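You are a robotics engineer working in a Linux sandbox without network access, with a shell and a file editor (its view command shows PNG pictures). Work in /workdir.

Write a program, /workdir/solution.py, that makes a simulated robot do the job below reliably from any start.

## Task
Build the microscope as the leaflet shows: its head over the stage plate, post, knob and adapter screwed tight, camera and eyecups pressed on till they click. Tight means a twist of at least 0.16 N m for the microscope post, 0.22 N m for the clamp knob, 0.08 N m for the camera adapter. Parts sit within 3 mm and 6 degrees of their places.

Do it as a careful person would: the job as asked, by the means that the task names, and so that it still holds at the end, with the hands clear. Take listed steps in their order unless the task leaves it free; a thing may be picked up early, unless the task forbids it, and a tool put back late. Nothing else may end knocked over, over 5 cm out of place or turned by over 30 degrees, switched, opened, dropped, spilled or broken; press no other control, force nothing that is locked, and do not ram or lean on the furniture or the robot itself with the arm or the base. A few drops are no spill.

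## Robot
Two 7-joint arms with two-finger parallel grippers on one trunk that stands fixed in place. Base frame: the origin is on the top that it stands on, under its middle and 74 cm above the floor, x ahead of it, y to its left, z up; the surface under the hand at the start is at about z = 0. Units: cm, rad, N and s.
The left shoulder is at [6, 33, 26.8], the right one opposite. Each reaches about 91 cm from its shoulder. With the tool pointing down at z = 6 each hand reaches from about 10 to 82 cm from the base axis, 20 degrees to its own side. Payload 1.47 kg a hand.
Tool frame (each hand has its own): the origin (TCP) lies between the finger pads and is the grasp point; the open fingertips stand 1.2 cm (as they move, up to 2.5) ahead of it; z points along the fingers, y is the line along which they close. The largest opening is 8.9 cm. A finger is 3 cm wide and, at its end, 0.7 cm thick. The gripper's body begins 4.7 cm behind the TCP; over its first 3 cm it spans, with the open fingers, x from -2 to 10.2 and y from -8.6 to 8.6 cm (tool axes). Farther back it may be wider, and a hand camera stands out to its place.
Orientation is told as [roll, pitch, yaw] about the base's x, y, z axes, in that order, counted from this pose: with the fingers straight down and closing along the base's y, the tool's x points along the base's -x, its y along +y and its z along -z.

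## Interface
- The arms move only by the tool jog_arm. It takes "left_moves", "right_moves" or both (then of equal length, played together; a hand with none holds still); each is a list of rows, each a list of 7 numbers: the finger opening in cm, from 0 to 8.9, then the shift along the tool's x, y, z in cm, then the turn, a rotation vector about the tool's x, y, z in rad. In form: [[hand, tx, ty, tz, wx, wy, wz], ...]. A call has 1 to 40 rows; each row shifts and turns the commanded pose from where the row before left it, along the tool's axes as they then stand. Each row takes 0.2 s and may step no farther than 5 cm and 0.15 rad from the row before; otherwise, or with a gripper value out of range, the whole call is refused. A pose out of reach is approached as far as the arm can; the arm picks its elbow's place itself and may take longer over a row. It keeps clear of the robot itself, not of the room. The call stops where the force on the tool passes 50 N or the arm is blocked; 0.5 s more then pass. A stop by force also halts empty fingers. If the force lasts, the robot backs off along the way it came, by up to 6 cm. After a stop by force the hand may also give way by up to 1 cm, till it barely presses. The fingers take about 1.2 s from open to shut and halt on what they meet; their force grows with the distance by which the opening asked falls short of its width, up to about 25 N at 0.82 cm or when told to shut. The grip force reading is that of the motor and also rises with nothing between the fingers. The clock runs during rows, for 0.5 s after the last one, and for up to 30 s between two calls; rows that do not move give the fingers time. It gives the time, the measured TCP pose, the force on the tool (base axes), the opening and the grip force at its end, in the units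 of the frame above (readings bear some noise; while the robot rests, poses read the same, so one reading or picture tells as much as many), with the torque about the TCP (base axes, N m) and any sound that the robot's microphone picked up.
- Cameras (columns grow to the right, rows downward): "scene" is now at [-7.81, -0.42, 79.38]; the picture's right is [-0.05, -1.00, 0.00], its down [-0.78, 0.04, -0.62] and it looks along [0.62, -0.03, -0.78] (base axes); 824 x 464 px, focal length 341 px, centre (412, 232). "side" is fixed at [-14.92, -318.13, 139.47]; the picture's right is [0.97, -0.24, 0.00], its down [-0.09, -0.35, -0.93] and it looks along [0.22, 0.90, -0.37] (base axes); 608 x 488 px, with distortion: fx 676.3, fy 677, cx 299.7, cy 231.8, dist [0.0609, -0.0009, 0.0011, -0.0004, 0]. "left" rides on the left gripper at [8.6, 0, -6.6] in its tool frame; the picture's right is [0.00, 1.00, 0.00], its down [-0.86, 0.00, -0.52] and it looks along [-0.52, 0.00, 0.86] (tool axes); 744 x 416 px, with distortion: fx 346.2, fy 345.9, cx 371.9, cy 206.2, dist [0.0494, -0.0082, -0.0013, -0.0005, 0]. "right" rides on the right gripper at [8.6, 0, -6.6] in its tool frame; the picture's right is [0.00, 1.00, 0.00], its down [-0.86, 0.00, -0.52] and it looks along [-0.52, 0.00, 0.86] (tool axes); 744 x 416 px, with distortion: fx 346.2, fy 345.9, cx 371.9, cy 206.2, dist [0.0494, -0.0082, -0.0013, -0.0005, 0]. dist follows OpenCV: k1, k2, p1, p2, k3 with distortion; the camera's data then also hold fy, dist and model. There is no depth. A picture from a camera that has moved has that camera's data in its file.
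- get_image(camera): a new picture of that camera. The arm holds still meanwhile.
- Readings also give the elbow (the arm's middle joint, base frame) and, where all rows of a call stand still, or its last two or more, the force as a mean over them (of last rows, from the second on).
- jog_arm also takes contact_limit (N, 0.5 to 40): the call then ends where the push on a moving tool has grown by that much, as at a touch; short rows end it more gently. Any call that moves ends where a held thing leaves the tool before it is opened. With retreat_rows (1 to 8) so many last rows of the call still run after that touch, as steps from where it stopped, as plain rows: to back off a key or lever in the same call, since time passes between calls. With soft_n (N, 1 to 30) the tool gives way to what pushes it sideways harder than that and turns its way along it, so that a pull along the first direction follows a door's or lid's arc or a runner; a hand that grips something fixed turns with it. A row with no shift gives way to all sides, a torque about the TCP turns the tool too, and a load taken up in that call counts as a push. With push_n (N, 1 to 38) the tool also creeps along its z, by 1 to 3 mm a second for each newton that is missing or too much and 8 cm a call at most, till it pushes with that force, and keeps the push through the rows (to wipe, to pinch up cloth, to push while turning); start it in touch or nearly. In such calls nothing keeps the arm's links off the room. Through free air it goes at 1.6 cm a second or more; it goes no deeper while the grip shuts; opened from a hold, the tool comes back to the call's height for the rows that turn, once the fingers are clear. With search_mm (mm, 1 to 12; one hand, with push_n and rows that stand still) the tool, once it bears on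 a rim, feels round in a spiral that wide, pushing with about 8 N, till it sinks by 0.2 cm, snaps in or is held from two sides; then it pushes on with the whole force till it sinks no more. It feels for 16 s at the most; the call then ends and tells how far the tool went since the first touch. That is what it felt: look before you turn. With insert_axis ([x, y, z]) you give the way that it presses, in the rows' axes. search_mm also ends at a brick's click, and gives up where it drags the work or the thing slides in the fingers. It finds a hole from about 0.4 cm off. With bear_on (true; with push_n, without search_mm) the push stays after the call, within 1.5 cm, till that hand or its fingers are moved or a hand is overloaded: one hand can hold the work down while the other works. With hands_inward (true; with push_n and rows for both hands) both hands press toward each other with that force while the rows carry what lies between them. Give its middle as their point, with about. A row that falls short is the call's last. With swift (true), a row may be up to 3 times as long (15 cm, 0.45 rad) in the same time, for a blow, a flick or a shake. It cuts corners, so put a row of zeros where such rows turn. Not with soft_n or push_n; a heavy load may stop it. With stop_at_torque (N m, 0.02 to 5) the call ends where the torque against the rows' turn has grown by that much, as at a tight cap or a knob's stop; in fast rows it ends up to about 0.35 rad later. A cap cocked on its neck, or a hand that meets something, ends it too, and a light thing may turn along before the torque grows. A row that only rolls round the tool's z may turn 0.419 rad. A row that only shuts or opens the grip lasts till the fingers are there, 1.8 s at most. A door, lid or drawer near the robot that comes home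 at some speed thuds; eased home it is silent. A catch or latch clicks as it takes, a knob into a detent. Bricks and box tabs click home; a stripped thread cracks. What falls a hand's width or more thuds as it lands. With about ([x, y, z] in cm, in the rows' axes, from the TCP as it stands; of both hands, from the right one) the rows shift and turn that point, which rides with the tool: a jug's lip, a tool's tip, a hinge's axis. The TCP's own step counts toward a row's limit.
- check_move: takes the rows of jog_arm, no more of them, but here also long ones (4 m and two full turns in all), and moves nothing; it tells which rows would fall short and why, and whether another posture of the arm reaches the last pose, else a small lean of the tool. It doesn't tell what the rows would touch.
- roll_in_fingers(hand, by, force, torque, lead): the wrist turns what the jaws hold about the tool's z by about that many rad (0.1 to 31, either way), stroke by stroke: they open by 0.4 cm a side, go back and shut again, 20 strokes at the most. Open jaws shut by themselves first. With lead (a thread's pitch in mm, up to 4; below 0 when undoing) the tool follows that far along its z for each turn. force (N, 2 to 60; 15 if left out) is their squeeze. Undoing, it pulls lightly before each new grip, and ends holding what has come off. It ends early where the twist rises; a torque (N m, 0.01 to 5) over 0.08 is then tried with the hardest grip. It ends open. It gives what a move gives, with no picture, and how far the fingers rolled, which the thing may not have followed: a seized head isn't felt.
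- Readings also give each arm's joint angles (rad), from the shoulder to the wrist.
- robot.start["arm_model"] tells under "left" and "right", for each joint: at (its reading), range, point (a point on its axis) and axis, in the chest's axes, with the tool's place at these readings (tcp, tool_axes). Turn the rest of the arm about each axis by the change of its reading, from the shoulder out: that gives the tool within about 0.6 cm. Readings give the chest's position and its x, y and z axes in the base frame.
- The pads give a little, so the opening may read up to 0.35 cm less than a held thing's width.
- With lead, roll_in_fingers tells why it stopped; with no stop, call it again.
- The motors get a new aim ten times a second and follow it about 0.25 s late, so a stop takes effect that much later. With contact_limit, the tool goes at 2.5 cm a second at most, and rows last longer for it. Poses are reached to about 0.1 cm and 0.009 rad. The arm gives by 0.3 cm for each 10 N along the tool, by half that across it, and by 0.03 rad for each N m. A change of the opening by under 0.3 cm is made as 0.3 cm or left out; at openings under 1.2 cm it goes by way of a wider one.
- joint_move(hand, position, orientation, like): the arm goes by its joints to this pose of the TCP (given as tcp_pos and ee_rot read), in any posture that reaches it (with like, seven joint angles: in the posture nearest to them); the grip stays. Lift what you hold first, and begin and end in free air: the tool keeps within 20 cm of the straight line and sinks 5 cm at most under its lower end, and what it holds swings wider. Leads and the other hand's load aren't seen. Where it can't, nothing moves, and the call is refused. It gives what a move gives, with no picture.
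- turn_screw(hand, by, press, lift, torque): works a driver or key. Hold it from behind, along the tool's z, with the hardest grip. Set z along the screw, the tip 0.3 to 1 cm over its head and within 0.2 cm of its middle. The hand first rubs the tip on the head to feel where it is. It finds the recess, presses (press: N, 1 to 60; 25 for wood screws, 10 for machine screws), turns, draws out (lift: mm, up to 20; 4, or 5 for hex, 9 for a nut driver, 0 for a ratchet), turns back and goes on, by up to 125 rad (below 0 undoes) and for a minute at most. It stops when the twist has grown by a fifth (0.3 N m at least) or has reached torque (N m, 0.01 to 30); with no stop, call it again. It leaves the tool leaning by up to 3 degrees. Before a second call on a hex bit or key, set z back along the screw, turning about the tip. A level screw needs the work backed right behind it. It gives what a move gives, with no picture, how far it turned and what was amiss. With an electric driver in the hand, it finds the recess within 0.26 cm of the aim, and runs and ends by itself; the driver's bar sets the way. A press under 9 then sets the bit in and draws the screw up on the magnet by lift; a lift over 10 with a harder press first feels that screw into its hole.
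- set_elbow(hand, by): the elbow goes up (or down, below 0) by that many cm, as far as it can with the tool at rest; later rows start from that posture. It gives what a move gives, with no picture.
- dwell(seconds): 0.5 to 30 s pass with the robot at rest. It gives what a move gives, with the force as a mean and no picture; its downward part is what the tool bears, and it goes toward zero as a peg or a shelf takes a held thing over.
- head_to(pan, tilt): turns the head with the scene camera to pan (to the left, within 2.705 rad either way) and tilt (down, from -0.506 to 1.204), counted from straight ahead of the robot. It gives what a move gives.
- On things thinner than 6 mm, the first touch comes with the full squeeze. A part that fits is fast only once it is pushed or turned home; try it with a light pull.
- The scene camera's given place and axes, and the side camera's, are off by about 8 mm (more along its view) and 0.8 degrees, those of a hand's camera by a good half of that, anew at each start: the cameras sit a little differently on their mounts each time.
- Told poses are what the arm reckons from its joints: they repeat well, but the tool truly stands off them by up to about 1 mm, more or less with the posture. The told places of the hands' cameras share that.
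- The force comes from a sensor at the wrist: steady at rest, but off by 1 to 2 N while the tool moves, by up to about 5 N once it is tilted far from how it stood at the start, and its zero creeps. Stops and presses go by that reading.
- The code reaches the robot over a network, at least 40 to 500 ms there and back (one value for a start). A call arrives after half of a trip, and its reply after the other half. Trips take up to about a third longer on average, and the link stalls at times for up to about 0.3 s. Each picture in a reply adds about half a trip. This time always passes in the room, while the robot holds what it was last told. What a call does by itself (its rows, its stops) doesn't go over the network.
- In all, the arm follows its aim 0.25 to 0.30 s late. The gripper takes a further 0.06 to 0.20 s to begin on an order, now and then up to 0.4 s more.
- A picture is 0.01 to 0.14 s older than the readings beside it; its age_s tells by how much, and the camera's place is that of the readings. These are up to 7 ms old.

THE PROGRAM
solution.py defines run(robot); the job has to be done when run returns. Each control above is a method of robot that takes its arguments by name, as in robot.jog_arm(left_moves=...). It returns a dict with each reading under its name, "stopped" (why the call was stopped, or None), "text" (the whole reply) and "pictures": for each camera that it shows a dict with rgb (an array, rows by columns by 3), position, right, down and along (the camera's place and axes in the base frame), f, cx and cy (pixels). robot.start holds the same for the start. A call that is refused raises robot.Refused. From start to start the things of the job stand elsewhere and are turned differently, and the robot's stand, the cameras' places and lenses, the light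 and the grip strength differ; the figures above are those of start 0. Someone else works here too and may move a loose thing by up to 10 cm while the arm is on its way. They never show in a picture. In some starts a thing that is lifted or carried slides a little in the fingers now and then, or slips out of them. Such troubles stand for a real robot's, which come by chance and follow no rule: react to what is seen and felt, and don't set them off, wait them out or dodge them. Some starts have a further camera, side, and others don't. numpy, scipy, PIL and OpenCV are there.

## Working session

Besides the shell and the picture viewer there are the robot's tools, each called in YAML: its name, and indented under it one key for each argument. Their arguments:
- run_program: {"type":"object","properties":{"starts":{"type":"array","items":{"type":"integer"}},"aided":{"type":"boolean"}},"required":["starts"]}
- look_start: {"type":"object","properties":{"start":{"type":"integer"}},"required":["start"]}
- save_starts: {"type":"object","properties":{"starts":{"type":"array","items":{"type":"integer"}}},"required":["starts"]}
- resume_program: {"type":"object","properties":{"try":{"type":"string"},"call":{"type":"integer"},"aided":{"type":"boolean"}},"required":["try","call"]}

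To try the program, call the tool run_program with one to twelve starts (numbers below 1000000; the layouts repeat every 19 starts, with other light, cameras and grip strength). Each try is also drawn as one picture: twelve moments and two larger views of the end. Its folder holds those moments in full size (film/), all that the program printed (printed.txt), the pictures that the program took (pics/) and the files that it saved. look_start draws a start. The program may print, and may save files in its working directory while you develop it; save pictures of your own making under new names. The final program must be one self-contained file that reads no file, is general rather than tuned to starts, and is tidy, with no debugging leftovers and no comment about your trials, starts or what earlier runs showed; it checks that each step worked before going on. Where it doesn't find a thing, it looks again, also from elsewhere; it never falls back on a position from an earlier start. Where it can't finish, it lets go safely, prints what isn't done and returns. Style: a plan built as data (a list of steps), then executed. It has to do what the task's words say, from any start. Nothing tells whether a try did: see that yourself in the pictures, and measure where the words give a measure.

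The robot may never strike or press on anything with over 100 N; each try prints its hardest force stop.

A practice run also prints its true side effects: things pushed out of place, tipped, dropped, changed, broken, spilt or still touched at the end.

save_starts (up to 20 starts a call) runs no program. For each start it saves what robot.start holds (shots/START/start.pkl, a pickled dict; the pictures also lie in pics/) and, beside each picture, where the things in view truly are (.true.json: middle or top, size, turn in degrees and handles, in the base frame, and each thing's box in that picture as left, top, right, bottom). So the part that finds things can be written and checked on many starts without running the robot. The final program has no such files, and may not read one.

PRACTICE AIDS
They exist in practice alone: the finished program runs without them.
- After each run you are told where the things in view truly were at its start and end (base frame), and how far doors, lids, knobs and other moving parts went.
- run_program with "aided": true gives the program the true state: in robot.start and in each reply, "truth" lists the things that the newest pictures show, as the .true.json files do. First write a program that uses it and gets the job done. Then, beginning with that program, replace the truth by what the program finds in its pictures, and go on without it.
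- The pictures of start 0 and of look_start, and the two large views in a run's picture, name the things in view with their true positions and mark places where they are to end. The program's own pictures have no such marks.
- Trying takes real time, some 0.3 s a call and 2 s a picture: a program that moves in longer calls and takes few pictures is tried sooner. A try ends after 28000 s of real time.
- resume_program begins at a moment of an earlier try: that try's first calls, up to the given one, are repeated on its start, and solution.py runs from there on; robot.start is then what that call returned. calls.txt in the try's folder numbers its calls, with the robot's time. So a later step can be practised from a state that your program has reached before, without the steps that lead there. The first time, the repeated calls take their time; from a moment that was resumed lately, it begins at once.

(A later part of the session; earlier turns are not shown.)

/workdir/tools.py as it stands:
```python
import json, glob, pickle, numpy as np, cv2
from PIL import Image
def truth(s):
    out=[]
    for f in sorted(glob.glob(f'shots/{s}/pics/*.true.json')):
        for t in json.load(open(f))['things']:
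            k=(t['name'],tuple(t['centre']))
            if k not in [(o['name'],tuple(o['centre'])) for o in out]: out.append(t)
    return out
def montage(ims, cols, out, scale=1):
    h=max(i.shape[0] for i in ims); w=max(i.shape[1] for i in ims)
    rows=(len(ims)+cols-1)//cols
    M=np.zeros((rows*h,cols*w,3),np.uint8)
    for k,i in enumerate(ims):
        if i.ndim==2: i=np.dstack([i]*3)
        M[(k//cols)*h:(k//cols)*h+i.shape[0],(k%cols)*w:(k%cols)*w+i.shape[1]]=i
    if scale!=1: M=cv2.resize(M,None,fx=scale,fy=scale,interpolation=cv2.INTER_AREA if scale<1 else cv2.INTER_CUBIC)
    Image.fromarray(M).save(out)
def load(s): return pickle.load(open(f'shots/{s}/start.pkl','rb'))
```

```bash
cd /workdir && cat src/d_arms.py | head -150; cat dev/t8.py; cat dev/t10.py
```

```text
# ---------------------------------------------------------------- arms and hands

CAMERA_MOUNT = pose((8.6, 0, -6.6), np.array([[0, 1, 0], [-0.8556, 0, -0.5176], [-0.5176, 0, 0.8556]]).T)
WIDE_OPEN = 8.9
ARM_ROOM = 1.0


class Trouble(Exception):
    """A move or a check did not come out as it should."""


class NoWay(Trouble):
    """A hand can't get where it should."""


class Lost(Trouble):
    """A part is nowhere to be seen, or lies where no hand can take it."""


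def fingertip(opening):
    """How far the fingertips stand ahead of the TCP; they swing on links 5.5 cm long."""
    return math.sqrt(5.5 ** 2 - (opening / 2 - 0.893) ** 2) - 3.0


def finger_solids(opening):
    """What the fingers hide from their own camera, in the tool's frame."""
    tip, half = fingertip(opening), opening / 2
    return [block('black', (-1.55, 1.55), sorted((s * (half - 0.03), s * (half + thick))), (tip - back, tip - front))
            for s in (-1, 1) for thick, front, back in ((0.75, -0.05, 1.3), (1.35, 1.2, 3.6), (3.0, 3.6, 7.0))]


def gripper_balls(opening):
    """Rows of x, y, z and radius that fill the gripper, in the tool's frame."""
    tip, half = fingertip(opening), opening / 2
    balls = [(9.1, 0, -7.9, 2.0), (6.6, 0, -10.1, 0.8), (5, 0, -11.2, 0.8), (0, 0, -6.7, 2.1), (0, 0, -17, 4.0)]
    for s in (-1, 1):
        balls += [(x, s * (half + 0.33), tip - back, 0.33)
                  for x in np.linspace(-1.2, 1.2, 5) for back in (0.3, 0.9, 1.5, 2.2, 2.9, 3.5)]
        balls += [(x, s * (half + 0.7), tip - back, 0.6) for x in (-0.8, 0, 0.8) for back in (1.8, 2.7, 3.6)]
        balls += [(x, s * (half + 1.1), tip - back, 0.9) for x in (-0.7, 0.7) for back in (4.4, 5.8)]
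        balls += [(0, s * (half + out), tip - back, 1.0) for out, back in ((2.1, 5.4), (3.1, 6.3), (4.2, 7.1))]
        balls += [(x, s * y, -5.4, 0.85) for x in (-1.2, 1.2) for y in (0.7, 2.3, 4.0)]
        balls += [(0, s * 3, -6.8, 2.2), (0, s * 2.2, -10, 3.1), (0, s * 1.5, -13.5, 3.8), (0, s * 4.2, -16.8, 1.3),
                  (-4.3, s * 0.9, -9.7, 2.3)]
    return np.array(balls)


@cache
def model_balls(kind):
    """Small balls on a model's rims and along its solids."""
    balls = []
    for s in MODELS[kind]:
        radius = min(0.4, s.half.min())
        if radius > 0.05:
            ring = s.outline(radius)[::3 if s.corner else 1]
            for z in np.linspace(-1, 1, 2 + int(s.half[2])) * (s.half[2] - radius):
                balls.append(np.c_[apply(s.T, np.c_[ring, np.full(len(ring), z)]), np.full(len(ring), radius)])
    return np.vstack(balls)


def carried(balls, poses):
    """The balls' middles for each of the poses."""
    return balls[:, :3] @ poses[:, :3, :3].transpose(0, 2, 1) + poses[:, None, :3, 3]


def clearance(solids, points, radii, enough=3.0):
    """For each row of balls, the smallest gap to any solid, or `enough` if that is less."""
    gaps = np.full(len(points), enough)
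    low, high = (points - radii[:, None]).min(1), (points + radii[:, None]).max(1)
    for solid in solids:
        middle, reach = solid.T[:3, 3], np.abs(solid.T[:3, :3]) @ solid.half
        rows = np.maximum(low - middle - reach, middle - reach - high).max(1) < np.maximum(gaps, 0)
        if rows.any():
            gaps[rows] = np.minimum(gaps[rows], (solid.distance(points[rows]) - radii).min(1))
    return gaps


class Arm:
    """The kinematics and the bulk of one arm."""

    def __init__(self, start, side):
        model = start['arm_model'][side]
        chest = pose(start['chest position'], np.array(start['chest axes']).T)
        self.at, self.limits = np.array(model['at']), np.array(model['range'])
        self.points, self.axes = apply(chest, model['point']), unit(np.array(model['axis']) @ chest[:3, :3].T)
        self.rest = chest @ pose(model['tcp'], np.array(model['tool_axes']).T)
        self.cross = np.array([np.cross(axis, np.eye(3)).T for axis in self.axes])
        P, A, down = self.points, self.axes, self.rest[:3, 2]
        upper, fore = unit(P[2] - P[1]), A[4] * np.sign(A[4] @ (P[4] - P[3]))
        shoulder_in, elbow_in, wrist_in = A[[1, 3, 5]] * (1 if side == 'right' else -1)
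        housing = [P[1] + 7.6 * shoulder_in + s * 1.9 * np.cross(A[1], upper) for s in (-1, 1)]
        # Each stretch of the arm: its link, its two ends and its radius.
        stretches = [(0, P[1] - 22 * Z, P[1], 6.3), (1, P[1] + 3 * shoulder_in, P[1], 5.8),
                     *((1, edge - 2 * upper, edge + 12 * upper, 4.0) for edge in housing),
                     (1, P[1] + 4 * shoulder_in + 12 * upper, P[1] + 12.5 * upper, 5.5),
                     (2, P[1] + 15 * upper, P[1] + 22 * upper, 5.3),
                     (2, P[3] + 2.5 * elbow_in, P[3] - 6 * elbow_in, 5.5),
                     (3, P[4] - 33 * fore - 5 * elbow_in, P[4] - 26 * fore, 5.5),
                     (3, P[4] - 26 * fore, P[4] - 14 * fore, 4.8),
                     (4, P[4] - 13 * fore, P[4] - 6 * fore - 5.5 * wrist_in, 4.4),
                     (4, P[4] - 6 * wrist_in, P[4] + wrist_in, 4.4), (5, P[4], P[6] - 9.7 * down, 4.5),
                     (5, P[6] - 11 * down, P[6] - 4 * down, 4.3)]
        balls = [(link, *middle, radius) for link, a, b, radius in stretches
                 for middle in np.linspace(a, b, 1 + math.ceil(1.3 * np.linalg.norm(b - a) / radius))]
        self.links, self.balls = np.array(balls)[:, 0].astype(int), np.array(balls)[:, 1:]

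    def frames(self, joints):
        """How each link has moved from its pose at the start, for each row of joint angles."""
        turn = (np.atleast_2d(joints) - self.at)[..., None, None]
        own = np.tile(np.eye(4), (len(turn), 7, 1, 1))
        own[..., :3, :3] += np.sin(turn) * self.cross + (1 - np.cos(turn)) * (self.cross @ self.cross)
        own[..., :3, 3] = self.points - np.einsum('nkij,kj->nki', own[..., :3, :3], self.points)
        for k in range(1, 7):
            own[:, k] = own[:, k - 1] @ own[:, k]
        return own

    def tools(self, joints):
        return self.frames(joints)[:, 6] @ self.rest

    def bulk(self, joints):
        frames = self.frames(joints)[:, self.links]
        return np.einsum('nmij,mj->nmi', frames[..., :3, :3], self.balls[:, :3]) + frames[..., :3, 3]

    def berth(self, joints):
        """A few thick rods around the arm and its gripper in a posture."""
        frames, shoulder = self.frames(joints)[0], self.points[1]
        elbow, wrist = apply(frames[2], self.points[3]), apply(frames[4], self.points[4])
        tool = frames[6] @ self.rest
        return [rod('white', shoulder * (1, 1, 0), shoulder + 14 * Z, 14.5), rod('white', shoulder, elbow, 11.0),
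                rod('white', elbow, wrist, 11.0), rod('white', apply(tool, -30 * Z), apply(tool, 5 * Z), 13.0)]

    def solve(self, tools, seeds=None):
        """Joint angles with the elbow up for each tool pose, and whether they reach it."""
        if seeds is None:
            wrist = tools[:, :3, 3] - 22 * tools[:, :3, 2] - self.points[1]
            joints = np.tile([0, 0.3, 0, 1.6, 0, 1.2, 0], (len(tools), 1))
            joints[:, 0] = np.arctan2(wrist[:, 1], wrist[:, 0]) * np.sign(self.axes[0, 2])
            now = self.tools(joints)[:, :3, :3]
            twist = now.transpose(0, 2, 1) @ tools[:, :3, :3]
            roll = np.arctan2(twist[:, 1, 0] - twist[:, 0, 1], twist[:, 0, 0] + twist[:, 1, 1])
            joints[:, 6] = roll * np.sign(self.axes[6] @ self.rest[:3, 2])
        else:
            joints = np.array(np.broadcast_to(seeds, (len(tools), 7)))
        error, busy = np.zeros(len(tools)), np.arange(len(tools))
        for _ in range(30):
            frames = self.frames(joints[busy])
            now = frames[:, 6] @ self.rest
            axes = np.einsum('nkij,kj->nki', frames[..., :3, :3], self.axes)
            points = np.einsum('nkij,kj->nki', frames[..., :3, :3], self.points) + frames[..., :3, 3]
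from env import *
import time
exec(open('dev/mock.py').read())
def world(s):
    r=Mock(load(s)); readings=dict(r.start); hands=[Hand(r,h,readings) for h in('left','right')]; bench=Bench(hands)
    run=[x for x in SURVEYS if start_of(x)%19==s]
    f=f'dev/world{s}.pkl'
    if not os.path.exists(f):
        if not run: return None
        hs,views,base,tr=survey_data(run[0]); V=views['left']+views['right']
        mat=shifted(pose(base[:3,3],spin(Z*yaw_of(base))),-Z*MAT_TOP); bench.things=[Thing('mat',mat)]
        ch=Chart(V,mat[:2,3]+(-30,-42),mat[:2,3]+(25,50),0.25,bench.ground)
        known=[Thing('base',base,True),Thing('leaflet',find_leaflet(V,mat)),Thing('fixtures',mat)]
        for kind in ['head','focus arm','sleeve','post','camera','knob','stage plate','eyepiece','eyepiece','adapter','lamp','lamp','eyecup','eyecup']:
            known.append(candidates(bench,ch,kind,usual_rests(kind),known)[0][1])
        pickle.dump([(t.kind,t.T) for t in bench.things+known],open(f,'wb'))
    bench.things=[Thing(k,T,k=='base') for k,T in pickle.load(open(f,'rb'))]; bench.set_room(bench.one('mat').T)
    return bench
if __name__=='__main__':
  for s in map(int,sys.argv[1:]) if sys.argv[1:] else range(19):
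    bench=world(s)
    if not bench: continue
    t0=time.time(); done={'base':bench.one('base')}; line=''
    for step in PLAN:
        goal=done[step.host].T@step.seat; lead=goal[:3,2]*(step.depth+1.5); grips=GRIPS[step.kind]; best=None
        for th in bench.all(step.kind):
            if th.built: continue
            A=grip_costs(bench,th,[th.T],Z*LIFT,grips)[...,0]; C=grip_costs(bench,th,[goal],lead,grips)[...,0]
            if step.join=='screw' and step.kind!='post': C[[not g.axial for g in grips]]=np.inf
            c=A+C; g,h=np.unravel_index(c.argmin(),c.shape)
            if best is None or c[g,h]<best[0]: best=(c[g,h],th,g,h,A.min(),C.min())
        c,th,g,h,a,cc=best
        line+=f"{step.kind[:4]}:"+(f"{'LR'[h]}{np.degrees(np.arccos(-grips[g].T[2,2])):.0f}/{c:.1f} " if np.isfinite(c) else f"--({a:.1f},{cc:.1f}) ")
        th.T=goal; th.built=True; done[step.name]=th
    print(s,line,'%.0fs'%(time.time()-t0),flush=True)
from env import *
from t8 import world
import time
for s in map(int,sys.argv[1:]) if sys.argv[1:] else range(19):
    bench=world(s)
    if not bench: continue
    t0=time.time(); done={'base':bench.one('base')}; line=''
    for step in [s for s in PLAN if isinstance(s,Step)][:int(os.environ.get('N',14))]:
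        goal=done[step.host].T@step.seat; lead=goal[:3,2]*(step.depth+1.5); line+=f' {step.kind[:4]}:'
        for k in range(5):
            things=[t for t in bench.all(step.kind) if not t.built]
            w=next_leg(bench,things,goal,lead,step.join=='screw')
            if w.cost<0: line+=f'[{w.thing.kind}]'
            if not np.isfinite(w.cost): line+='FAIL'; break
            line+=f"{w.hand.side[0].upper()}{np.degrees(np.arccos(-w.grip.T[2,2])):.0f}/{w.cost:.0f}"
            if w.T is goal: break
            w.thing.T=w.T; line+='^' if w.in_seat else '>'
        th=w.thing if w.thing.kind==step.kind else things[0]
        th.T=goal; th.built=True; done[step.name]=th
    print(s,line,'%.0fs'%(time.time()-t0),flush=True)
```

```bash
cd /workdir && cat src/j_job.py
```

```text
# ---------------------------------------------------------------- doing the job

EXTRA_TORQUE = 0.1
OFF_LINE = 0.14
PUSHING_WIDTH = 2.2
TIGHT = 'rose to the torque asked for'


class Job:
    """Carries the parts and joins them."""

    def __init__(self, robot):
        readings = dict(robot.start)
        self.hands = [Hand(robot, side, readings) for side in ('left', 'right')]
        self.bench = Bench(self.hands)
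        self.lookout = Lookout(self.bench)
        self.joining = None  # the hand that has begun to join a part and has not finished

    # ---- carrying

    def come_near(self, hand, thing, T, grip, width, lead):
        """Takes a hand to where its straight way to a part's pose T begins; returns the variant of T that it chose."""
        poses = alike(thing.kind, T)
        [result] = access(self.bench, [hand], poses @ grip, width, lead, [thing])
        joints = result.shut_joints if hand.load else result.open_joints
        cost = result.cost + 0.1 * np.abs(joints - hand.joints).sum(1)
        for index in np.argsort(cost)[:4]:
            if np.isfinite(cost[index]):
                hand.loose_opening = result.opening[index]
                if not hand.load:
                    hand.set_opening(hand.loose_opening)
                if self.bench.travel(hand, joints[index]):
                    return poses[index]
        raise NoWay(f'the {hand.side} hand finds no way with the {thing.kind}')

    def grasp(self, hand, thing, grip, views):
        """Grips a part that the views show, unless it has been moved meanwhile."""
        thing.T = self.come_near(hand, thing, thing.T, grip.T, grip.width, way_out(thing))
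        view = hand.look()
        if thing.doubted and self.lookout.is_gone(thing, view):
            raise Trouble(f'the {thing.kind} is not where it was')
        self.lookout.refit(thing, [view, view, *views[-1:]])
        tool = thing.T @ grip.T
        if not hand.move(backed(tool, 3.5), stride=1.0, contact_limit=6):
            hand.move(tool, stride=0.5, contact_limit=6)
        miss = (inverse(tool) @ hand.T)[:3, 3]
        note('descent', (hand.readings['stopped'] or '')[:20], miss, hand.reading('wrist_force'))
        if np.linalg.norm(miss) < 0.5 and not (thing.doubted and self.lookout.is_gone(thing, hand.look())):
            give = GIVE.get(thing.kind, 0)
            hand.set_opening(grip.width - give if give else 0)
            note('width', hand.width, grip.width, hand.reading('wrist_force'), hand.reading('gripper_force'))
            if hand.width < 0.3 or hand.reading('gripper_force') < 0.9:
                thing.missed.append(thing.T)
            elif -0.6 - give < hand.width - grip.width < 0.6:
                hand.load, hand.grip, thing.missed = thing, grip.closed.T @ pose(miss * (1, 0, 1)), []
                hand.load_width, hand.least_width = grip.width, hand.width - 0.6 - give
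                return
        self.back_off(hand)
        raise Trouble(f'the fingers missed the {thing.kind}')

    def lift(self, hand):
        """Lifts the gripped part clear; tells whether it came."""
        stopped = hand.move(shifted(hand.T, way_out(hand.load)), stride=0.8, contact_limit=12)
        note('lifted', stopped, hand.width, hand.reading('wrist_force'))
        if not stopped:
            hand.load.sunk = hand.load.rolled = 0.0
        return not stopped

    def check_hold(self, hand):
        """Looks at how the part sits between the fingers; returns the view."""
        view = hand.look()
        if not self.lookout.refit_load(hand, view) and hand.load.doubted:
            raise Trouble(f'the {hand.load.kind} is not seen between the fingers')
        return view

    def back_off(self, hand):
        hand.set_opening(hand.loose_opening)
        hand.move(backed(hand.T, APPROACH), stride=1.2)

    def release(self, hand, sunk=0.0):
        thing, hand.load = hand.load, None
        thing.T, thing.sunk = hand.T @ inverse(hand.grip), sunk
        self.back_off(hand)

    def put_down(self, hand, T):
        thing = hand.load
        T = self.come_near(hand, thing, T, hand.grip, hand.load_width, LIFT * Z)
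        self.lookout.refit_load(hand, hand.look())
        if not hand.move(shifted(T, 0.6 * Z) @ hand.grip, stride=1.0, contact_limit=4):
            hand.move(shifted(T, -0.3 * Z) @ hand.grip, stride=0.1, contact_limit=2.5)
        hand.press(-Z, 1.5)
        note('put down', (hand.T @ inverse(hand.grip) - T)[:3, 3], hand.reading('wrist_force'))
        self.release(hand)
        thing.T = T
        thing.stops.append(T)

    def set_aside(self, hand):
        """Puts the held part down at the handiest free place."""
        thing, taking = hand.load, np.array([[0 if other is hand else np.inf for other in self.hands]])
        thing.T = hand.T @ inverse(hand.grip)
        for leg in legs_aside(self.bench, thing, [Grip(hand.grip, hand.load_width, 0)], taking):
            with suppress(NoWay):
                return self.put_down(hand, leg.T)
        raise NoWay(f'there is no place for the {thing.kind}')

    # ---- joining

    def lower(self, hand, step, goal):
        """Lets the held part down along the axis of its seat until it bears; tells whether it has gone in."""
        def height():
            return (inverse(goal) @ hand.T @ inverse(hand.grip))[2, 3] - step.catch

        def astray():
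            return np.linalg.norm((inverse(goal) @ hand.T @ inverse(hand.grip))[:2, 3])

        axis, near = goal[:3, 2], np.clip((step.depth - step.catch) / 2, 0.25, 0.45)
        hand.move(shifted(goal, axis * (step.depth + 0.4)) @ hand.grip, stride=0.5, contact_limit=4)
        rep('above', hand, goal)
        for _ in range(2):
            deep = shifted(hand.T, -axis * (height() + step.catch))
            hand.move(deep, stride=0.2 if step.depth < 5 else 0.5, contact_limit=4, soft_n=1.5)
            for _ in range(4):
                before = height()
                hand.press(-axis, 3)
                rep('press', hand, goal)
                if not near <= height() < before - 0.05:
                    break
            if step.depth < 0.5:  # too shallow to feel whether the part bears on the rim
                hand.rub(3, 0.25)
                rep('rub', hand, goal)
                return height() < 0.6
            if height() < near:
                return height() > -1.0
            before = height()
            sank = 'sank' in (hand.press(-axis, 8, search_mm=4) or '') or height() < before - 0.5
            rep('search', hand, goal)
            down = height() < near + 0.4 * sank
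            hand.ease(-axis)
            rep('eased', hand, goal)
            if astray() > 0.4 and not hand.heard_click:  # it may have slid down the outside, tipping in the fingers
                self.lookout.refit_load(hand, hand.look())
                rep('looked', hand, goal)
                if astray() > 0.8:
                    break
            if down or hand.heard_click:
                return True
            if not sank:
                break
        return False

    def roll(self, hand, step, thing, by):
        """Turns a part on its thread; tells whether it has come tight."""
        torque = (step.torque + EXTRA_TORQUE) * (1 if by > 0 else 2)
        reply = hand.call('roll_in_fingers', hand=hand.side, by=by, force=25, torque=torque,
                          lead=math.copysign(10 * step.pitch, by))
        thing.rolled += reply.get('fingers rolled', 0)
        note('roll', by, thing.rolled, reply['stopped'], hand.sounds)
        return TIGHT in (reply['stopped'] or '')

    def screw(self, hand, step, thing):
        """Turns a part until it is tight, and tells whether it is; one that binds too early is undone again."""
        due = 2 * PI * step.catch / step.pitch
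        tight = any(self.roll(hand, step, thing, 31) for _ in range(3 + int(due / 15)))
        if tight and thing.rolled < 0.75 * due:
            self.roll(hand, step, thing, -min(31, abs(thing.rolled) + 2))
            return False
        return tight

    def click(self, hand, axis):
        """Presses harder and harder until a click is heard or the fingers slide; tells whether it has clicked."""
        start = hand.T
        for force in (10, 14, 17, 20, 24, 30):
            if hand.heard_click or (start - hand.T)[:3, 3] @ axis > 1.0:
                break
            hand.press(-axis, force, 5)
            note('push', force, hand.reading('wrist_force'), hand.sounds)
        hand.ease(-axis)
        note('eased', hand.reading('wrist_force'), (start - hand.T)[:3, 3])
        return hand.heard_click

    def push_on_top(self, hand, thing):
        """Presses a part that stands in its seat with the fingertips on its top; tells whether it has clicked."""
        axis, top = thing.T[:3, 2], apply(thing.T, hull_points(thing.kind)[:, 2].max() * Z)
        hand.set_opening(PUSHING_WIDTH)
        tip = (-1.5 * np.clip(5 * axis @ hand.T[:3, 0], -1, 1), 0, fingertip(PUSHING_WIDTH))
        touching = shifted(hand.T, top - apply(hand.T, tip))
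        clicked = False
        if not hand.move(shifted(touching, 1.2 * axis), stride=1.0, contact_limit=4):
            hand.move(shifted(touching, -0.5 * axis), stride=0.2, contact_limit=4)
            clicked = self.click(hand, axis)
        hand.move(shifted(touching, 2 * axis), backed(shifted(touching, 2 * axis), 4), stride=1.2)
        return clicked

    def fasten(self, hand, step, stuck):
        """Makes the part in the seat fast as the step asks, and lets go of it; it is `stuck` if it has borne a pull."""
        thing, seat = hand.load, self.bench.seat_of(step)
        if step.join == 'screw':
            fast = self.screw(hand, step, thing)
        else:
            fast = step.join == 'set' or stuck or self.click(hand, seat[:3, 2])
        self.release(hand, step.depth)
        if not fast and step.join == 'click':
            thing.T = seat @ pose(step.catch * Z)
            fast = self.push_on_top(hand, thing)
        if not fast:
            raise Trouble(f'the {step.name} has not come fast')
        self.joining = None

    def insert(self, hand, step, T):
        """Brings the held part over the pose T in its seat and lets it down into it."""
        bench, thing, lead = self.bench, hand.load, T[:3, 2] * (step.depth + 1.5)
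        T = self.come_near(hand, thing, T, hand.grip, hand.load_width, T[:3, 2] * step.lead)
        variant = inverse(bench.seat_of(step)) @ T
        self.check_hold(hand)
        hand.move(shifted(T, lead) @ hand.grip, stride=0.8, contact_limit=4)
        checkpoint(self, step.name + ' hover')
        for _ in range(2):
            view = self.check_hold(hand)
            askew = angle_between(hand.grip[:3, 2], -Z) > 0.08 or np.linalg.norm(hand.grip[:2, 3]) > 0.22
            if askew and step.join == 'screw':
                raise Trouble(f'the {step.name} is held askew')
            goal = self.lookout.sight_seat(step, view, Thing(thing.kind, view.tool @ inverse(hand.grip))) @ variant
            hand.sounds, self.joining = '', hand
            if self.lower(hand, step, goal):
                return
            rise = (shifted(goal, lead) @ hand.grip - hand.T)[:3, 3] @ goal[:3, 2]
            if hand.move(shifted(hand.T, rise * goal[:3, 2]), stride=0.5, contact_limit=12):
                return
        raise Trouble(f'the {step.name} does not go in')

    # ---- a whole step

    def free(self, hand):
        """Frees a hand after a trouble: it sets its part aside, or looks for it if it has lost it."""
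        thing = hand.load
        if thing is None:
            return
        hand.load, hand.opening = None, 0.0
        hand.jog(hand.still(8))
        if hand.width > 0.3:
            hand.load, hand.least_width = thing, 0.3
            self.set_aside(hand)
        else:
            thing.T, thing.sunk, thing.dropped = hand.T @ inverse(hand.grip), 0.0, True
            hand.move(shifted(hand.T, 4 * Z), stride=1.0, contact_limit=8)
            hand.set_opening(WIDE_OPEN)
            self.lookout.find_again(thing, hand)

    def recover(self, step):
        """Frees both hands and, if a joint has failed, looks at how far the microscope has given way."""
        bench = self.bench
        for hand in self.hands:
            self.free(hand)
        hand, self.joining = self.joining, None
        if hand:
            was = bench.seat_of(step)
            bench.give_way_to(hand)
            self.lookout.review(hand, bench.built[step.host])
            for thing in bench.loose(step.kind):
                if thing.sunk:
                    thing.T = bench.seat_of(step) @ inverse(was) @ thing.T

    def carry(self, step, leg, views):
        """Takes a part along one leg of its way."""
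        hand, thing = leg.hand, leg.thing
        self.bench.give_way_to(hand)
        self.grasp(hand, thing, leg.grip, views)
        hand.sounds = ''
        stuck = not self.lift(hand)
        if stuck and not (leg.in_seat and thing.sunk):
            self.release(hand, thing.sunk)
            raise Trouble(f'the {thing.kind} does not come free')
        if not stuck:
            self.check_hold(hand)
            if not leg.in_seat:
                return self.put_down(hand, leg.T)
            self.insert(hand, step, leg.T)
        self.fasten(hand, step, stuck)

    def bring(self, step):
        """Brings a part into its seat, leg by leg, and makes it fast there; returns the last leg."""
        bench, examined, troubles = self.bench, {}, []
        things = bench.loose(step.kind)
        for _ in range(30):
            try:
                self.recover(step)
                things = [thing for thing in things if thing.sunk] or things
                goal = bench.seat_of(step)
                leg = next_leg(bench, things, goal, goal[:3, 2] * step.lead, step.join == 'screw')
                note('leg', leg.thing.kind, leg.cost, *((leg.hand.side, (GRIPS[leg.thing.kind] + [leg.grip]).index(leg.grip), leg.grip.cost, leg.T[:3, 3], leg.in_seat) if leg.hand else ()))
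                if leg.cost == np.inf:
                    unsure = [thing for thing in things if all(thing is not seen for _, seen in examined)]
                    if not unsure:
                        raise Lost('the fingers find no way to it')
                    leg = Leg(np.inf, unsure[0], min(self.hands, key=lambda h: -h.outward * unsure[0].T[1, 3]))
                if (leg.hand, leg.thing) not in examined:
                    examined[leg.hand, leg.thing] = self.lookout.examine(leg.hand, leg.thing)
                    continue
                views, examined = examined[leg.hand, leg.thing], {}
                leg.thing.failed.append((leg.hand, leg.grip))
                self.carry(step, leg, views)
                leg.thing.failed.pop()
                if leg.T is goal:
                    return leg
                things = [leg.thing] if leg.thing in things and leg.cost > 0 else things
            except Trouble as trouble:
                note('TROUBLE', trouble, self.hands[0].readings['stopped'], [hand.sounds for hand in self.hands])
                print(f'Setback with the {step.name}: {trouble}.')
                examined, troubles = {}, [*troubles, trouble]
                if sum(isinstance(earlier, Lost) for earlier in troubles) == 3:
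                    break
        raise troubles[-1] if troubles else Trouble('it needs too many new grips')

    def confirm(self, step, hand, thing):
        """Looks at a part that has been let go in its seat; if it sits right, it joins the microscope."""
        bench = self.bench
        strength, shift, turn = self.lookout.seat_error(step, thing, self.lookout.review(hand, thing))
        if strength < SEEN:
            return False
        thing.T = bench.seat_of(step)
        if step.join == 'set':
            thing.T = thing.T @ pose(shift, spin(turn))
            if np.linalg.norm(shift) > 0.28 or abs(turn[2]) > 0.07 or np.linalg.norm(turn) > 0.09:
                return False
        thing.built, bench.built[step.name] = True, thing
        return True

    def install(self, step):
        for _ in range(4):
            leg = self.bring(step)
            if self.confirm(step, leg.hand, leg.thing):
                return
            note('TROUBLE not seated')
            print(f'Setback with the {step.name}: it does not sit right.')
        raise Trouble('it does not sit right')

    # ---- setting built parts straight

    @contextmanager
    def holding(self, things, axial=False):
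        """Has the handiest hand hold one of some built parts, and let go of it afterwards."""
        for attempts_left in reversed(range(5)):
            leg = leg_to_hold(self.bench, things, axial)
            if leg.cost == np.inf:
                raise NoWay(f'the fingers find no way to the {leg.thing.kind}')
            hand, thing, place = leg.hand, leg.thing, leg.thing.T
            note('hold', thing.kind, leg.cost, hand.side, GRIPS[thing.kind].index(leg.grip))
            try:
                self.bench.give_way_to(hand)
                self.grasp(hand, thing, leg.grip, [])
                break
            except Trouble as trouble:
                note('TROUBLE', trouble)
                print(f'Setback with the {thing.kind}: {trouble}.')
                thing.failed.append((hand, leg.grip))
                if not attempts_left:
                    raise
            finally:
                thing.T, hand.load = place, None
        try:
            yield hand
        finally:
            self.back_off(hand)

    @contextmanager
    def slackened(self, step):
        """Undoes the screw of a step a little, if there is one, and tightens it again afterwards."""
        screws = [self.bench.built[step.name]] if step else []
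        for thing in screws:
            with self.holding(screws, axial=True) as hand:
                self.roll(hand, step, thing, -1.0)
        try:
            yield
        finally:
            for thing in screws:
                with self.holding(screws, axial=True) as hand:
                    if not self.screw(hand, step, thing):
                        raise Trouble(f'the {step.name} has not come fast again')

    def straighten(self, step):
        bench, part = self.bench, self.bench.built[step.part]
        for attempts_left in reversed(range(4)):
            offset = apply(inverse(bench.built['base'].T) @ part.T, step.mark)[1]
            note('offset', step.name, offset)
            if abs(offset) < OFF_LINE * (1 if attempts_left else 2):
                return
            if attempts_left:
                swing_by = part.T @ turned(-Z * offset / step.mark[0]) @ inverse(part.T)
                with self.slackened(step.clamp), self.holding([bench.built[name] for name in step.handles]) as hand:
                    hand.move(swing_by @ hand.T, stride=0.1, contact_limit=8)
                    note('swung', hand.readings['stopped'], hand.reading('wrist_force'))
                    for thing in bench.riders(step.part):
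                        thing.T = swing_by @ thing.T
                bench.give_way_to(hand)
                self.lookout.review(hand, part)
        raise Trouble(f'the {step.part} does not come straight')

    # ---- the plan's steps and its end

    def attempt(self, step):
        """Carries out a step of the plan; tells whether it has been done."""
        try:
            (self.install if isinstance(step, Step) else self.straighten)(step)
        except Trouble as trouble:
            print(f'Given up on the {step.name}: {trouble}.')
            return False
        return True

    def let_go(self, hand):
        """Sets a held part aside or, failing that, lowers it onto whatever is under it."""
        with suppress(Trouble):
            self.set_aside(hand)
        if hand.load:
            hand.load = None
            hand.move(shifted(hand.T, -hand.T[2, 3] * Z), stride=0.5, contact_limit=3)
            self.back_off(hand)

    def finish(self):
        """Lets go of what is still held, and takes both hands clear."""
        for hand in sorted(self.hands, key=lambda hand: hand.load is None):
            try:
                if hand.load:
                    self.let_go(hand)
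                if self.bench.things:
                    self.bench.park(hand)
            except Trouble as trouble:
                print(f'The {hand.side} hand is not clear: {trouble}.')


def run(robot):
    job, undone = Job(robot), list(PLAN)
    try:
        job.lookout.survey(robot.start['pictures']['scene'])
        for step in PLAN:
            checkpoint(job, step.name)
            if job.attempt(step):
                undone.remove(step)
            elif isinstance(step, Step):
                break
    except Trouble as trouble:
        print(f'Stopped: {trouble}.')
    finally:
        job.finish()
        print(f'Not done: {", ".join(step.name for step in undone)}.' if undone else 'The microscope is built.')
```

```bash
cd /workdir && ls runs/047_start148 runs/047_start148/pics | head -60; cat runs/047_start148/printed.txt; ls shots/148; cat dev/env.py
```

```text
runs/047_start148:
calls.txt
film
film.png
pics
printed.txt
solution.py

runs/047_start148/pics:
000_left.json
000_left.png
000_right.json
000_right.png
000_scene.json
000_scene.png
000_side.json
000_side.png
010_left.json
010_left.png
012_left.json
012_left.png
016_left.json
016_left.png
019_left.json
019_left.png
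023_left.json
023_left.png
025_left.json
025_left.png
031_left.json
031_left.png
037_right.json
037_right.png
040_right.json
040_right.png
043_right.json
043_right.png
046_right.json
046_right.png
049_right.json
049_right.png
052_right.json
052_right.png
057_right.json
057_right.png
064_left.json
064_left.png
066_left.json
066_left.png
070_left.json
070_left.png
072_left.json
072_left.png
075_left.json
075_left.png
077_left.json
077_left.png
Setback with the stage plate: the fingers find no way to it.
Setback with the stage plate: the fingers find no way to it.
Setback with the stage plate: the fingers find no way to it.
Given up on the stage plate: the fingers find no way to it.
Not done: stage plate, left lamp, right lamp, post, sleeve, focus arm, clamp knob, focus arm over the stage, head, camera adapter, camera, left eyepiece, right eyepiece, head straight, left eyecup, right eyecup, head straight at the end.
pics
start.pkl
import sys,glob,os; os.chdir('/workdir'); sys.path.insert(0,'/workdir'); sys.path.insert(0,'/workdir/dev')
from tools import *
for _f in sorted(glob.glob('src/*.py')): exec(compile(open(_f).read(),_f,'exec'))
np.set_printoptions(precision=2,suppress=True,linewidth=200)
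def overlay(v,items,size=400,pad=14,centre=None):
    O=[(Outline(v,S,T),T) for S,T in items]; pts=[o.locate(T)[0] for o,T in O if len(o.points)]
    if not pts: return np.zeros((size,size,3),np.uint8)
    at=np.vstack(pts)
    lo=np.maximum(at.min(0)-pad,0).astype(int); hi=np.minimum(at.max(0)+pad,v.size).astype(int); k=size/max(hi-lo)
    im=cv2.resize((255*(v.raw[lo[1]:hi[1],lo[0]:hi[0]]/255.)**0.6).astype(np.uint8),None,fx=k,fy=k,interpolation=cv2.INTER_CUBIC)
    for p in at: cv2.circle(im,tuple((((p-lo)*k-0.5)*16).astype(int)),12,(255,40,0),-1,cv2.LINE_AA,4)
    return im
def rundir(run):
    a=str(run).split('_'); return glob.glob(f'/workdir/runs/{int(a[0]):03d}_start'+(a[1] if len(a)>1 else '*'))[0]
def getlog(run):
    d=rundir(run); log=pickle.load(open(d+'/log.pkl','rb'))
    files=sorted(f for f in glob.glob(d+'/pics/*.png') if not os.path.basename(f).startswith('000_')); files.sort(key=lambda f:int(os.path.basename(f).split('_')[0])); k=0
    k=len(files)-sum(len(r['pictures']) for n,a,r in log[1:] if isinstance(r,dict) and r.get('pictures'))
    class Lazy(dict):
        def __missing__(s,key):
            if key=='rgb': return np.array(Image.open(s['file']).convert('RGB'))
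            raise KeyError(key)
    for c,p in list((log[0][2].get('pictures') or {}).items()): log[0][2]['pictures'][c]=Lazy(p,file=f'{d}/pics/000_{c}.png')
    for name,a,rep in log[1:]:
        if isinstance(rep,dict) and rep.get('pictures'):
            for c,p in list(rep['pictures'].items()):
                rep['pictures'][c]=Lazy(p,file=files[k]); assert files[k].endswith(c+'.png'),(files[k],c); k+=1
    return log
def start_of(run): return int(rundir(run).split('start')[-1])
class Replay:
    class Refused(Exception): pass
    class End(BaseException): pass
    def __init__(s,run,upto=None): s.log=getlog(run); s.start=s.log[0][2]; s.n=0; s.upto=upto or len(s.log)-1
    def __getattr__(s,name):
        def call(**k):
            s.n+=1
            if s.n>s.upto: raise s.End('end')
            nm,a,rep=s.log[s.n]
            if nm!=name: raise s.End(f'diverged at {s.n}: {name} vs {nm}')
            if isinstance(rep,str): raise s.Refused(rep)
            return rep
        return call
def pics_of(log): return [(i,a['camera'],rep['pictures'][a['camera']],rep) for i,(n,a,rep) in enumerate(log) if n=='get_image']

SURVEYS=['6_0']+[f'7_{s}' for s in range(20,31)]+[f'8_{s}' for s in range(32,38)]
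NAMES={'stage plate':'stage plate','spot lamp':'lamp','spacer sleeve':'sleeve','focus arm':'focus arm','microscope head':'head','eyepiece':'eyepiece','microscope post':'post','clamp knob':'knob','eyecup':'eyecup','camera adapter':'adapter','microscope camera':'camera','microscope leaflet':'leaflet','microscope base':'base'}
def survey_data(run):
    log=getlog(run); r=Replay(run); readings=dict(r.start); hands={s:Hand(r,s,readings) for s in('left','right')}; views={'left':[],'right':[]}
    tr=truth(start_of(run)%19); b=[t for t in tr if 'base' in t['name']][0]['centre']
    for i,c,p,rep in pics_of(log)[:14]:
        v=View(p); v.tool=v.told@inverse(CAMERA_MOUNT); v.screens=[s.moved(v.tool) for s in finger_solids(8.9)]; views[c].append(v)
    for c,h in hands.items():
        base,st=calibrate(h,views[c][:3],pose((b[0]+1,b[1]-1,0.7)))
        for v in views[c][3:]: v.set_mount(h.mount); v.set_white(h.white)
    return list(hands.values()),views,base,tr

exec(open('dev/rec.py').read().split('class Recorder')[0])
def note(*a): print(*[_fmt(x) for x in a])
def checkpoint(job,name): pass
def job_at(run,name):
    log=getlog(run); st=pickle.load(open(rundir(run)+'/check.pkl','rb'))[name]
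    start=log[0][2] if not os.path.exists(rundir(run)+'/origin.pkl') else pickle.load(open(rundir(run)+'/origin.pkl','rb'))[0]
    r=Replay(run); r.n=st['call']; return restore(r,st,start)
```

```bash
cd /workdir && python3 build.py rec && cat dev/rec.py | head -80; cat src/f_survey.py | sed -n 1,400p | grep -n "leaflet" ; grep -n "leaflet" -A8 src/b_parts.py | head -40
```

```text
import pickle as _pickle, time as _time, traceback as _tb
_REC=[None]; _CHECK={}; _NOTES=[]
np.set_printoptions(precision=2,suppress=True,linewidth=200)
def _fmt(a):
    if isinstance(a,(float,np.floating)): return '%.2f'%a
    return str(a).replace('\n',' / ')
def note(*a):
    _NOTES.append('[%d] '%(len(_REC[0].log)-1)+' '.join(_fmt(x) for x in a))
def rep(tag,hand,goal):
    note(tag,(hand.readings['stopped'] or '')[30:130],(inverse(goal)@hand.T@inverse(hand.grip))[:3,3],hand.reading('wrist_force'),hand.width,hand.sounds)
def checkpoint(job,name):
    ix={id(t):i for i,t in enumerate(job.bench.things)}
    _CHECK[name]=dict(call=len(_REC[0].log)-1,things=[(t.kind,t.T.copy(),t.built,t.sunk,t.rolled) for t in job.bench.things],built={k:ix[id(t)] for k,t in job.bench.built.items()},
        hands=[dict(bias=h.bias,mount=h.mount,white=h.white,correction=h.correction,opening=h.opening,loose_opening=h.loose_opening,least_width=h.least_width,load_width=h.load_width,grip=h.grip,load=ix.get(id(h.load))) for h in job.hands],readings={k:v for k,v in job.hands[0].readings.items() if k!='pictures'})
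    note('==',name,'t',job.hands[0].readings['t'])
def restore(robot,state,start):
    class R:
        def __getattr__(s,n): return getattr(robot,n)
    r=R(); r.start=start; job=Job(r); job.hands[0].readings.update(state['readings']); b=job.bench
    b.things=[Thing(*t) for t in state['things']]; b.built={k:b.things[i] for k,i in state['built'].items()}; b.set_room(pose(b.one('mat').T[:3,3]))
    for h,d in zip(job.hands,state['hands']):
        h.__dict__.update(d); h.load=None if d['load'] is None else b.things[d['load']]
    return job
class Recorder:
    """dev only: logs every call for offline replay"""
    def __init__(s, robot):
        s._r=robot; s.start=robot.start; s.Refused=robot.Refused; s.log=[('start',{},s._strip(robot.start))]
    def _strip(s,rep):
        rep=dict(rep)
        if rep.get('pictures'): rep['pictures']={c:{k:v for k,v in p.items() if k!='rgb'} for c,p in rep['pictures'].items()}
        return rep
    def __getattr__(s,name):
        f=getattr(s._r,name)
        def call(**k):
            try: rep=f(**k)
            except s._r.Refused as e:
                s.log.append((name,k,str(e))); raise
            s.log.append((name,k,s._strip(rep)))
            if rep.get('heard'): note('HEARD',rep['heard'])
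            if rep.get('stopped') and not any(w in rep['stopped'] for w in ('as was asked','torque asked','it sank')): note('STOP',name,rep['stopped'][:200])
            return rep
        return call
_run=run
def run(robot):
    r=_REC[0]=Recorder(robot)
    try: _run(r)
    except Exception: note(_tb.format_exc()[-500:]); print(_tb.format_exc()[-100:])
    finally:
        _pickle.dump(r.log,open('log.pkl','wb')); _pickle.dump(_CHECK,open('check.pkl','wb')); open('notes.txt','w').write('\n'.join(_NOTES)+'\n'); print('cpu %.0f'%_time.process_time())
256:def find_leaflet(views, mat):
260:    fits = [fit(views, MODELS['leaflet'], T, freedom_on_ground('leaflet', T, 3, 0.01, 0.001, 0.1), (), (20, 10, 5, 2))
261:            for _, T in chart.seek(MODELS['leaflet'], np.arange(-0.5, 0.51, 0.035), 4, 3, behind)]
24:    'leaflet': [block('white', (-0.2, 0), (-21, 21), (0, 29.7), T=EASEL_FACE)],
25-    'base': [block('white', (-11, 11), (-8.5, 8.5), (0, BASE_TOP), 2.25),
26-             rod('metal', (STUD_X, 0, BASE_TOP), (STUD_X, 0, BASE_TOP + 1.15), 0.45),
27-             rod('white', (STAGE_X, 0, BASE_TOP), (STAGE_X, 0, BASE_TOP + 0.3), 3.45, 3.05),
28-             *socket(STAGE_X, SOCKET_Y, BASE_TOP), *socket(STAGE_X, -SOCKET_Y, BASE_TOP)],
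29-    'stage plate': [rod('black', 0, 0.8, 2.9)],
30-    'lamp': [block('black', (-0.585, 0.585), (-0.585, 0.585), (0, 3.4)),
31-             *bend('metal', (0, 3.4, 0.31), (0, 5.9, 0.31), (0.24, 6.6, 0.31), (0.62, 7.15, 0.31), (1.28, 7.09, 0.31)),
32-             *bend('blue', (1.18, 7.2, 0.51), (1.49, 6.81, 0.88), (2.42, 5.67, 0.88))],
```

run_program:
  starts: [148]

```text
start 148: the program ran to its end; ended at 180 s after 84 calls; force stops 0; side effects: none; picture: runs/049_start148/film.png
truly, at the start (base frame, cm): stage plate middle [24.8, 35.3, 0.4], turned -130.0 degrees; spot lamp middle [65.4, -6.8, 0.8], turned -157.0 degrees; spot lamp middle [28.3, -25.5, 0.8], turned -26.0 degrees; spacer sleeve middle [52.0, -13.5, 6.2], turned -1.0 degrees; focus arm middle [40.9, -13.5, 3.7], turned 90.0 degrees; microscope head middle [40.2, -24.2, 6.6], turned 90.0 degrees; eyepiece middle [36.5, 21.5, 3.2], turned 90.0 degrees; eyepiece middle [43.0, 21.5, 3.2], turned 90.0 degrees; microscope post middle [46.3, 15.2, 2.4], turned 90.0 degrees; clamp knob middle [38.7, 36.7, 1.0], turned 136.0 degrees; eyecup middle [49.7, 21.5, 1.5], turned 90.0 degrees; eyecup middle [56.5, 21.5, 1.5], turned 90.0 degrees; camera adapter middle [61.9, 27.2, 2.4], turned -56.0 degrees; microscope camera middle [64.1, 17.6, 1.9], turned -9.0 degrees; microscope base middle [46.5, 2.0, 2.2], turned 90.0 degrees; work tray middle [46.5, 2.0, 1.1], turned 90.0 degrees
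truly, at the end (base frame, cm): stage plate middle [24.8, 35.3, 0.4], turned -130.0 degrees; spot lamp middle [65.4, -6.8, 0.8], turned -157.0 degrees; spot lamp middle [28.3, -25.5, 0.8], turned -26.0 degrees; spacer sleeve middle [52.0, -13.5, 6.2], turned -1.0 degrees; focus arm middle [40.9, -13.5, 3.7], turned 90.0 degrees; microscope head middle [40.2, -24.2, 6.6], turned 90.0 degrees; eyepiece middle [36.5, 21.5, 3.2], turned 90.0 degrees; eyepiece middle [43.0, 21.5, 3.2], turned 90.0 degrees; microscope post middle [46.3, 15.2, 2.4], turned 90.0 degrees; clamp knob middle [36.5, 39.6, 1.0], turned 76.0 degrees; eyecup middle [49.7, 21.5, 1.5], turned 90.0 degrees; eyecup middle [56.5, 21.5, 1.5], turned 90.0 degrees; camera adapter middle [61.9, 27.2, 2.4], turned -56.0 degrees; microscope camera middle [64.1, 17.6, 1.9], turned -9.0 degrees
Setback with the stage plate: the fingers find no way to it.
Setback with the stage plate: the fingers find no way to it.
Setback with the stage plate: the fingers find no way to it.
Given up on the stage plate: the fingers find no way to it.
Not done: stage plate, left lamp, right lamp, post, sleeve, focus arm, clamp knob, focus arm over the stage, head, camera adapter, camera, left eyepiece, right eyepiece, head straight, left eyecup, right eyecup, head straight at the end.
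cpu 47
```

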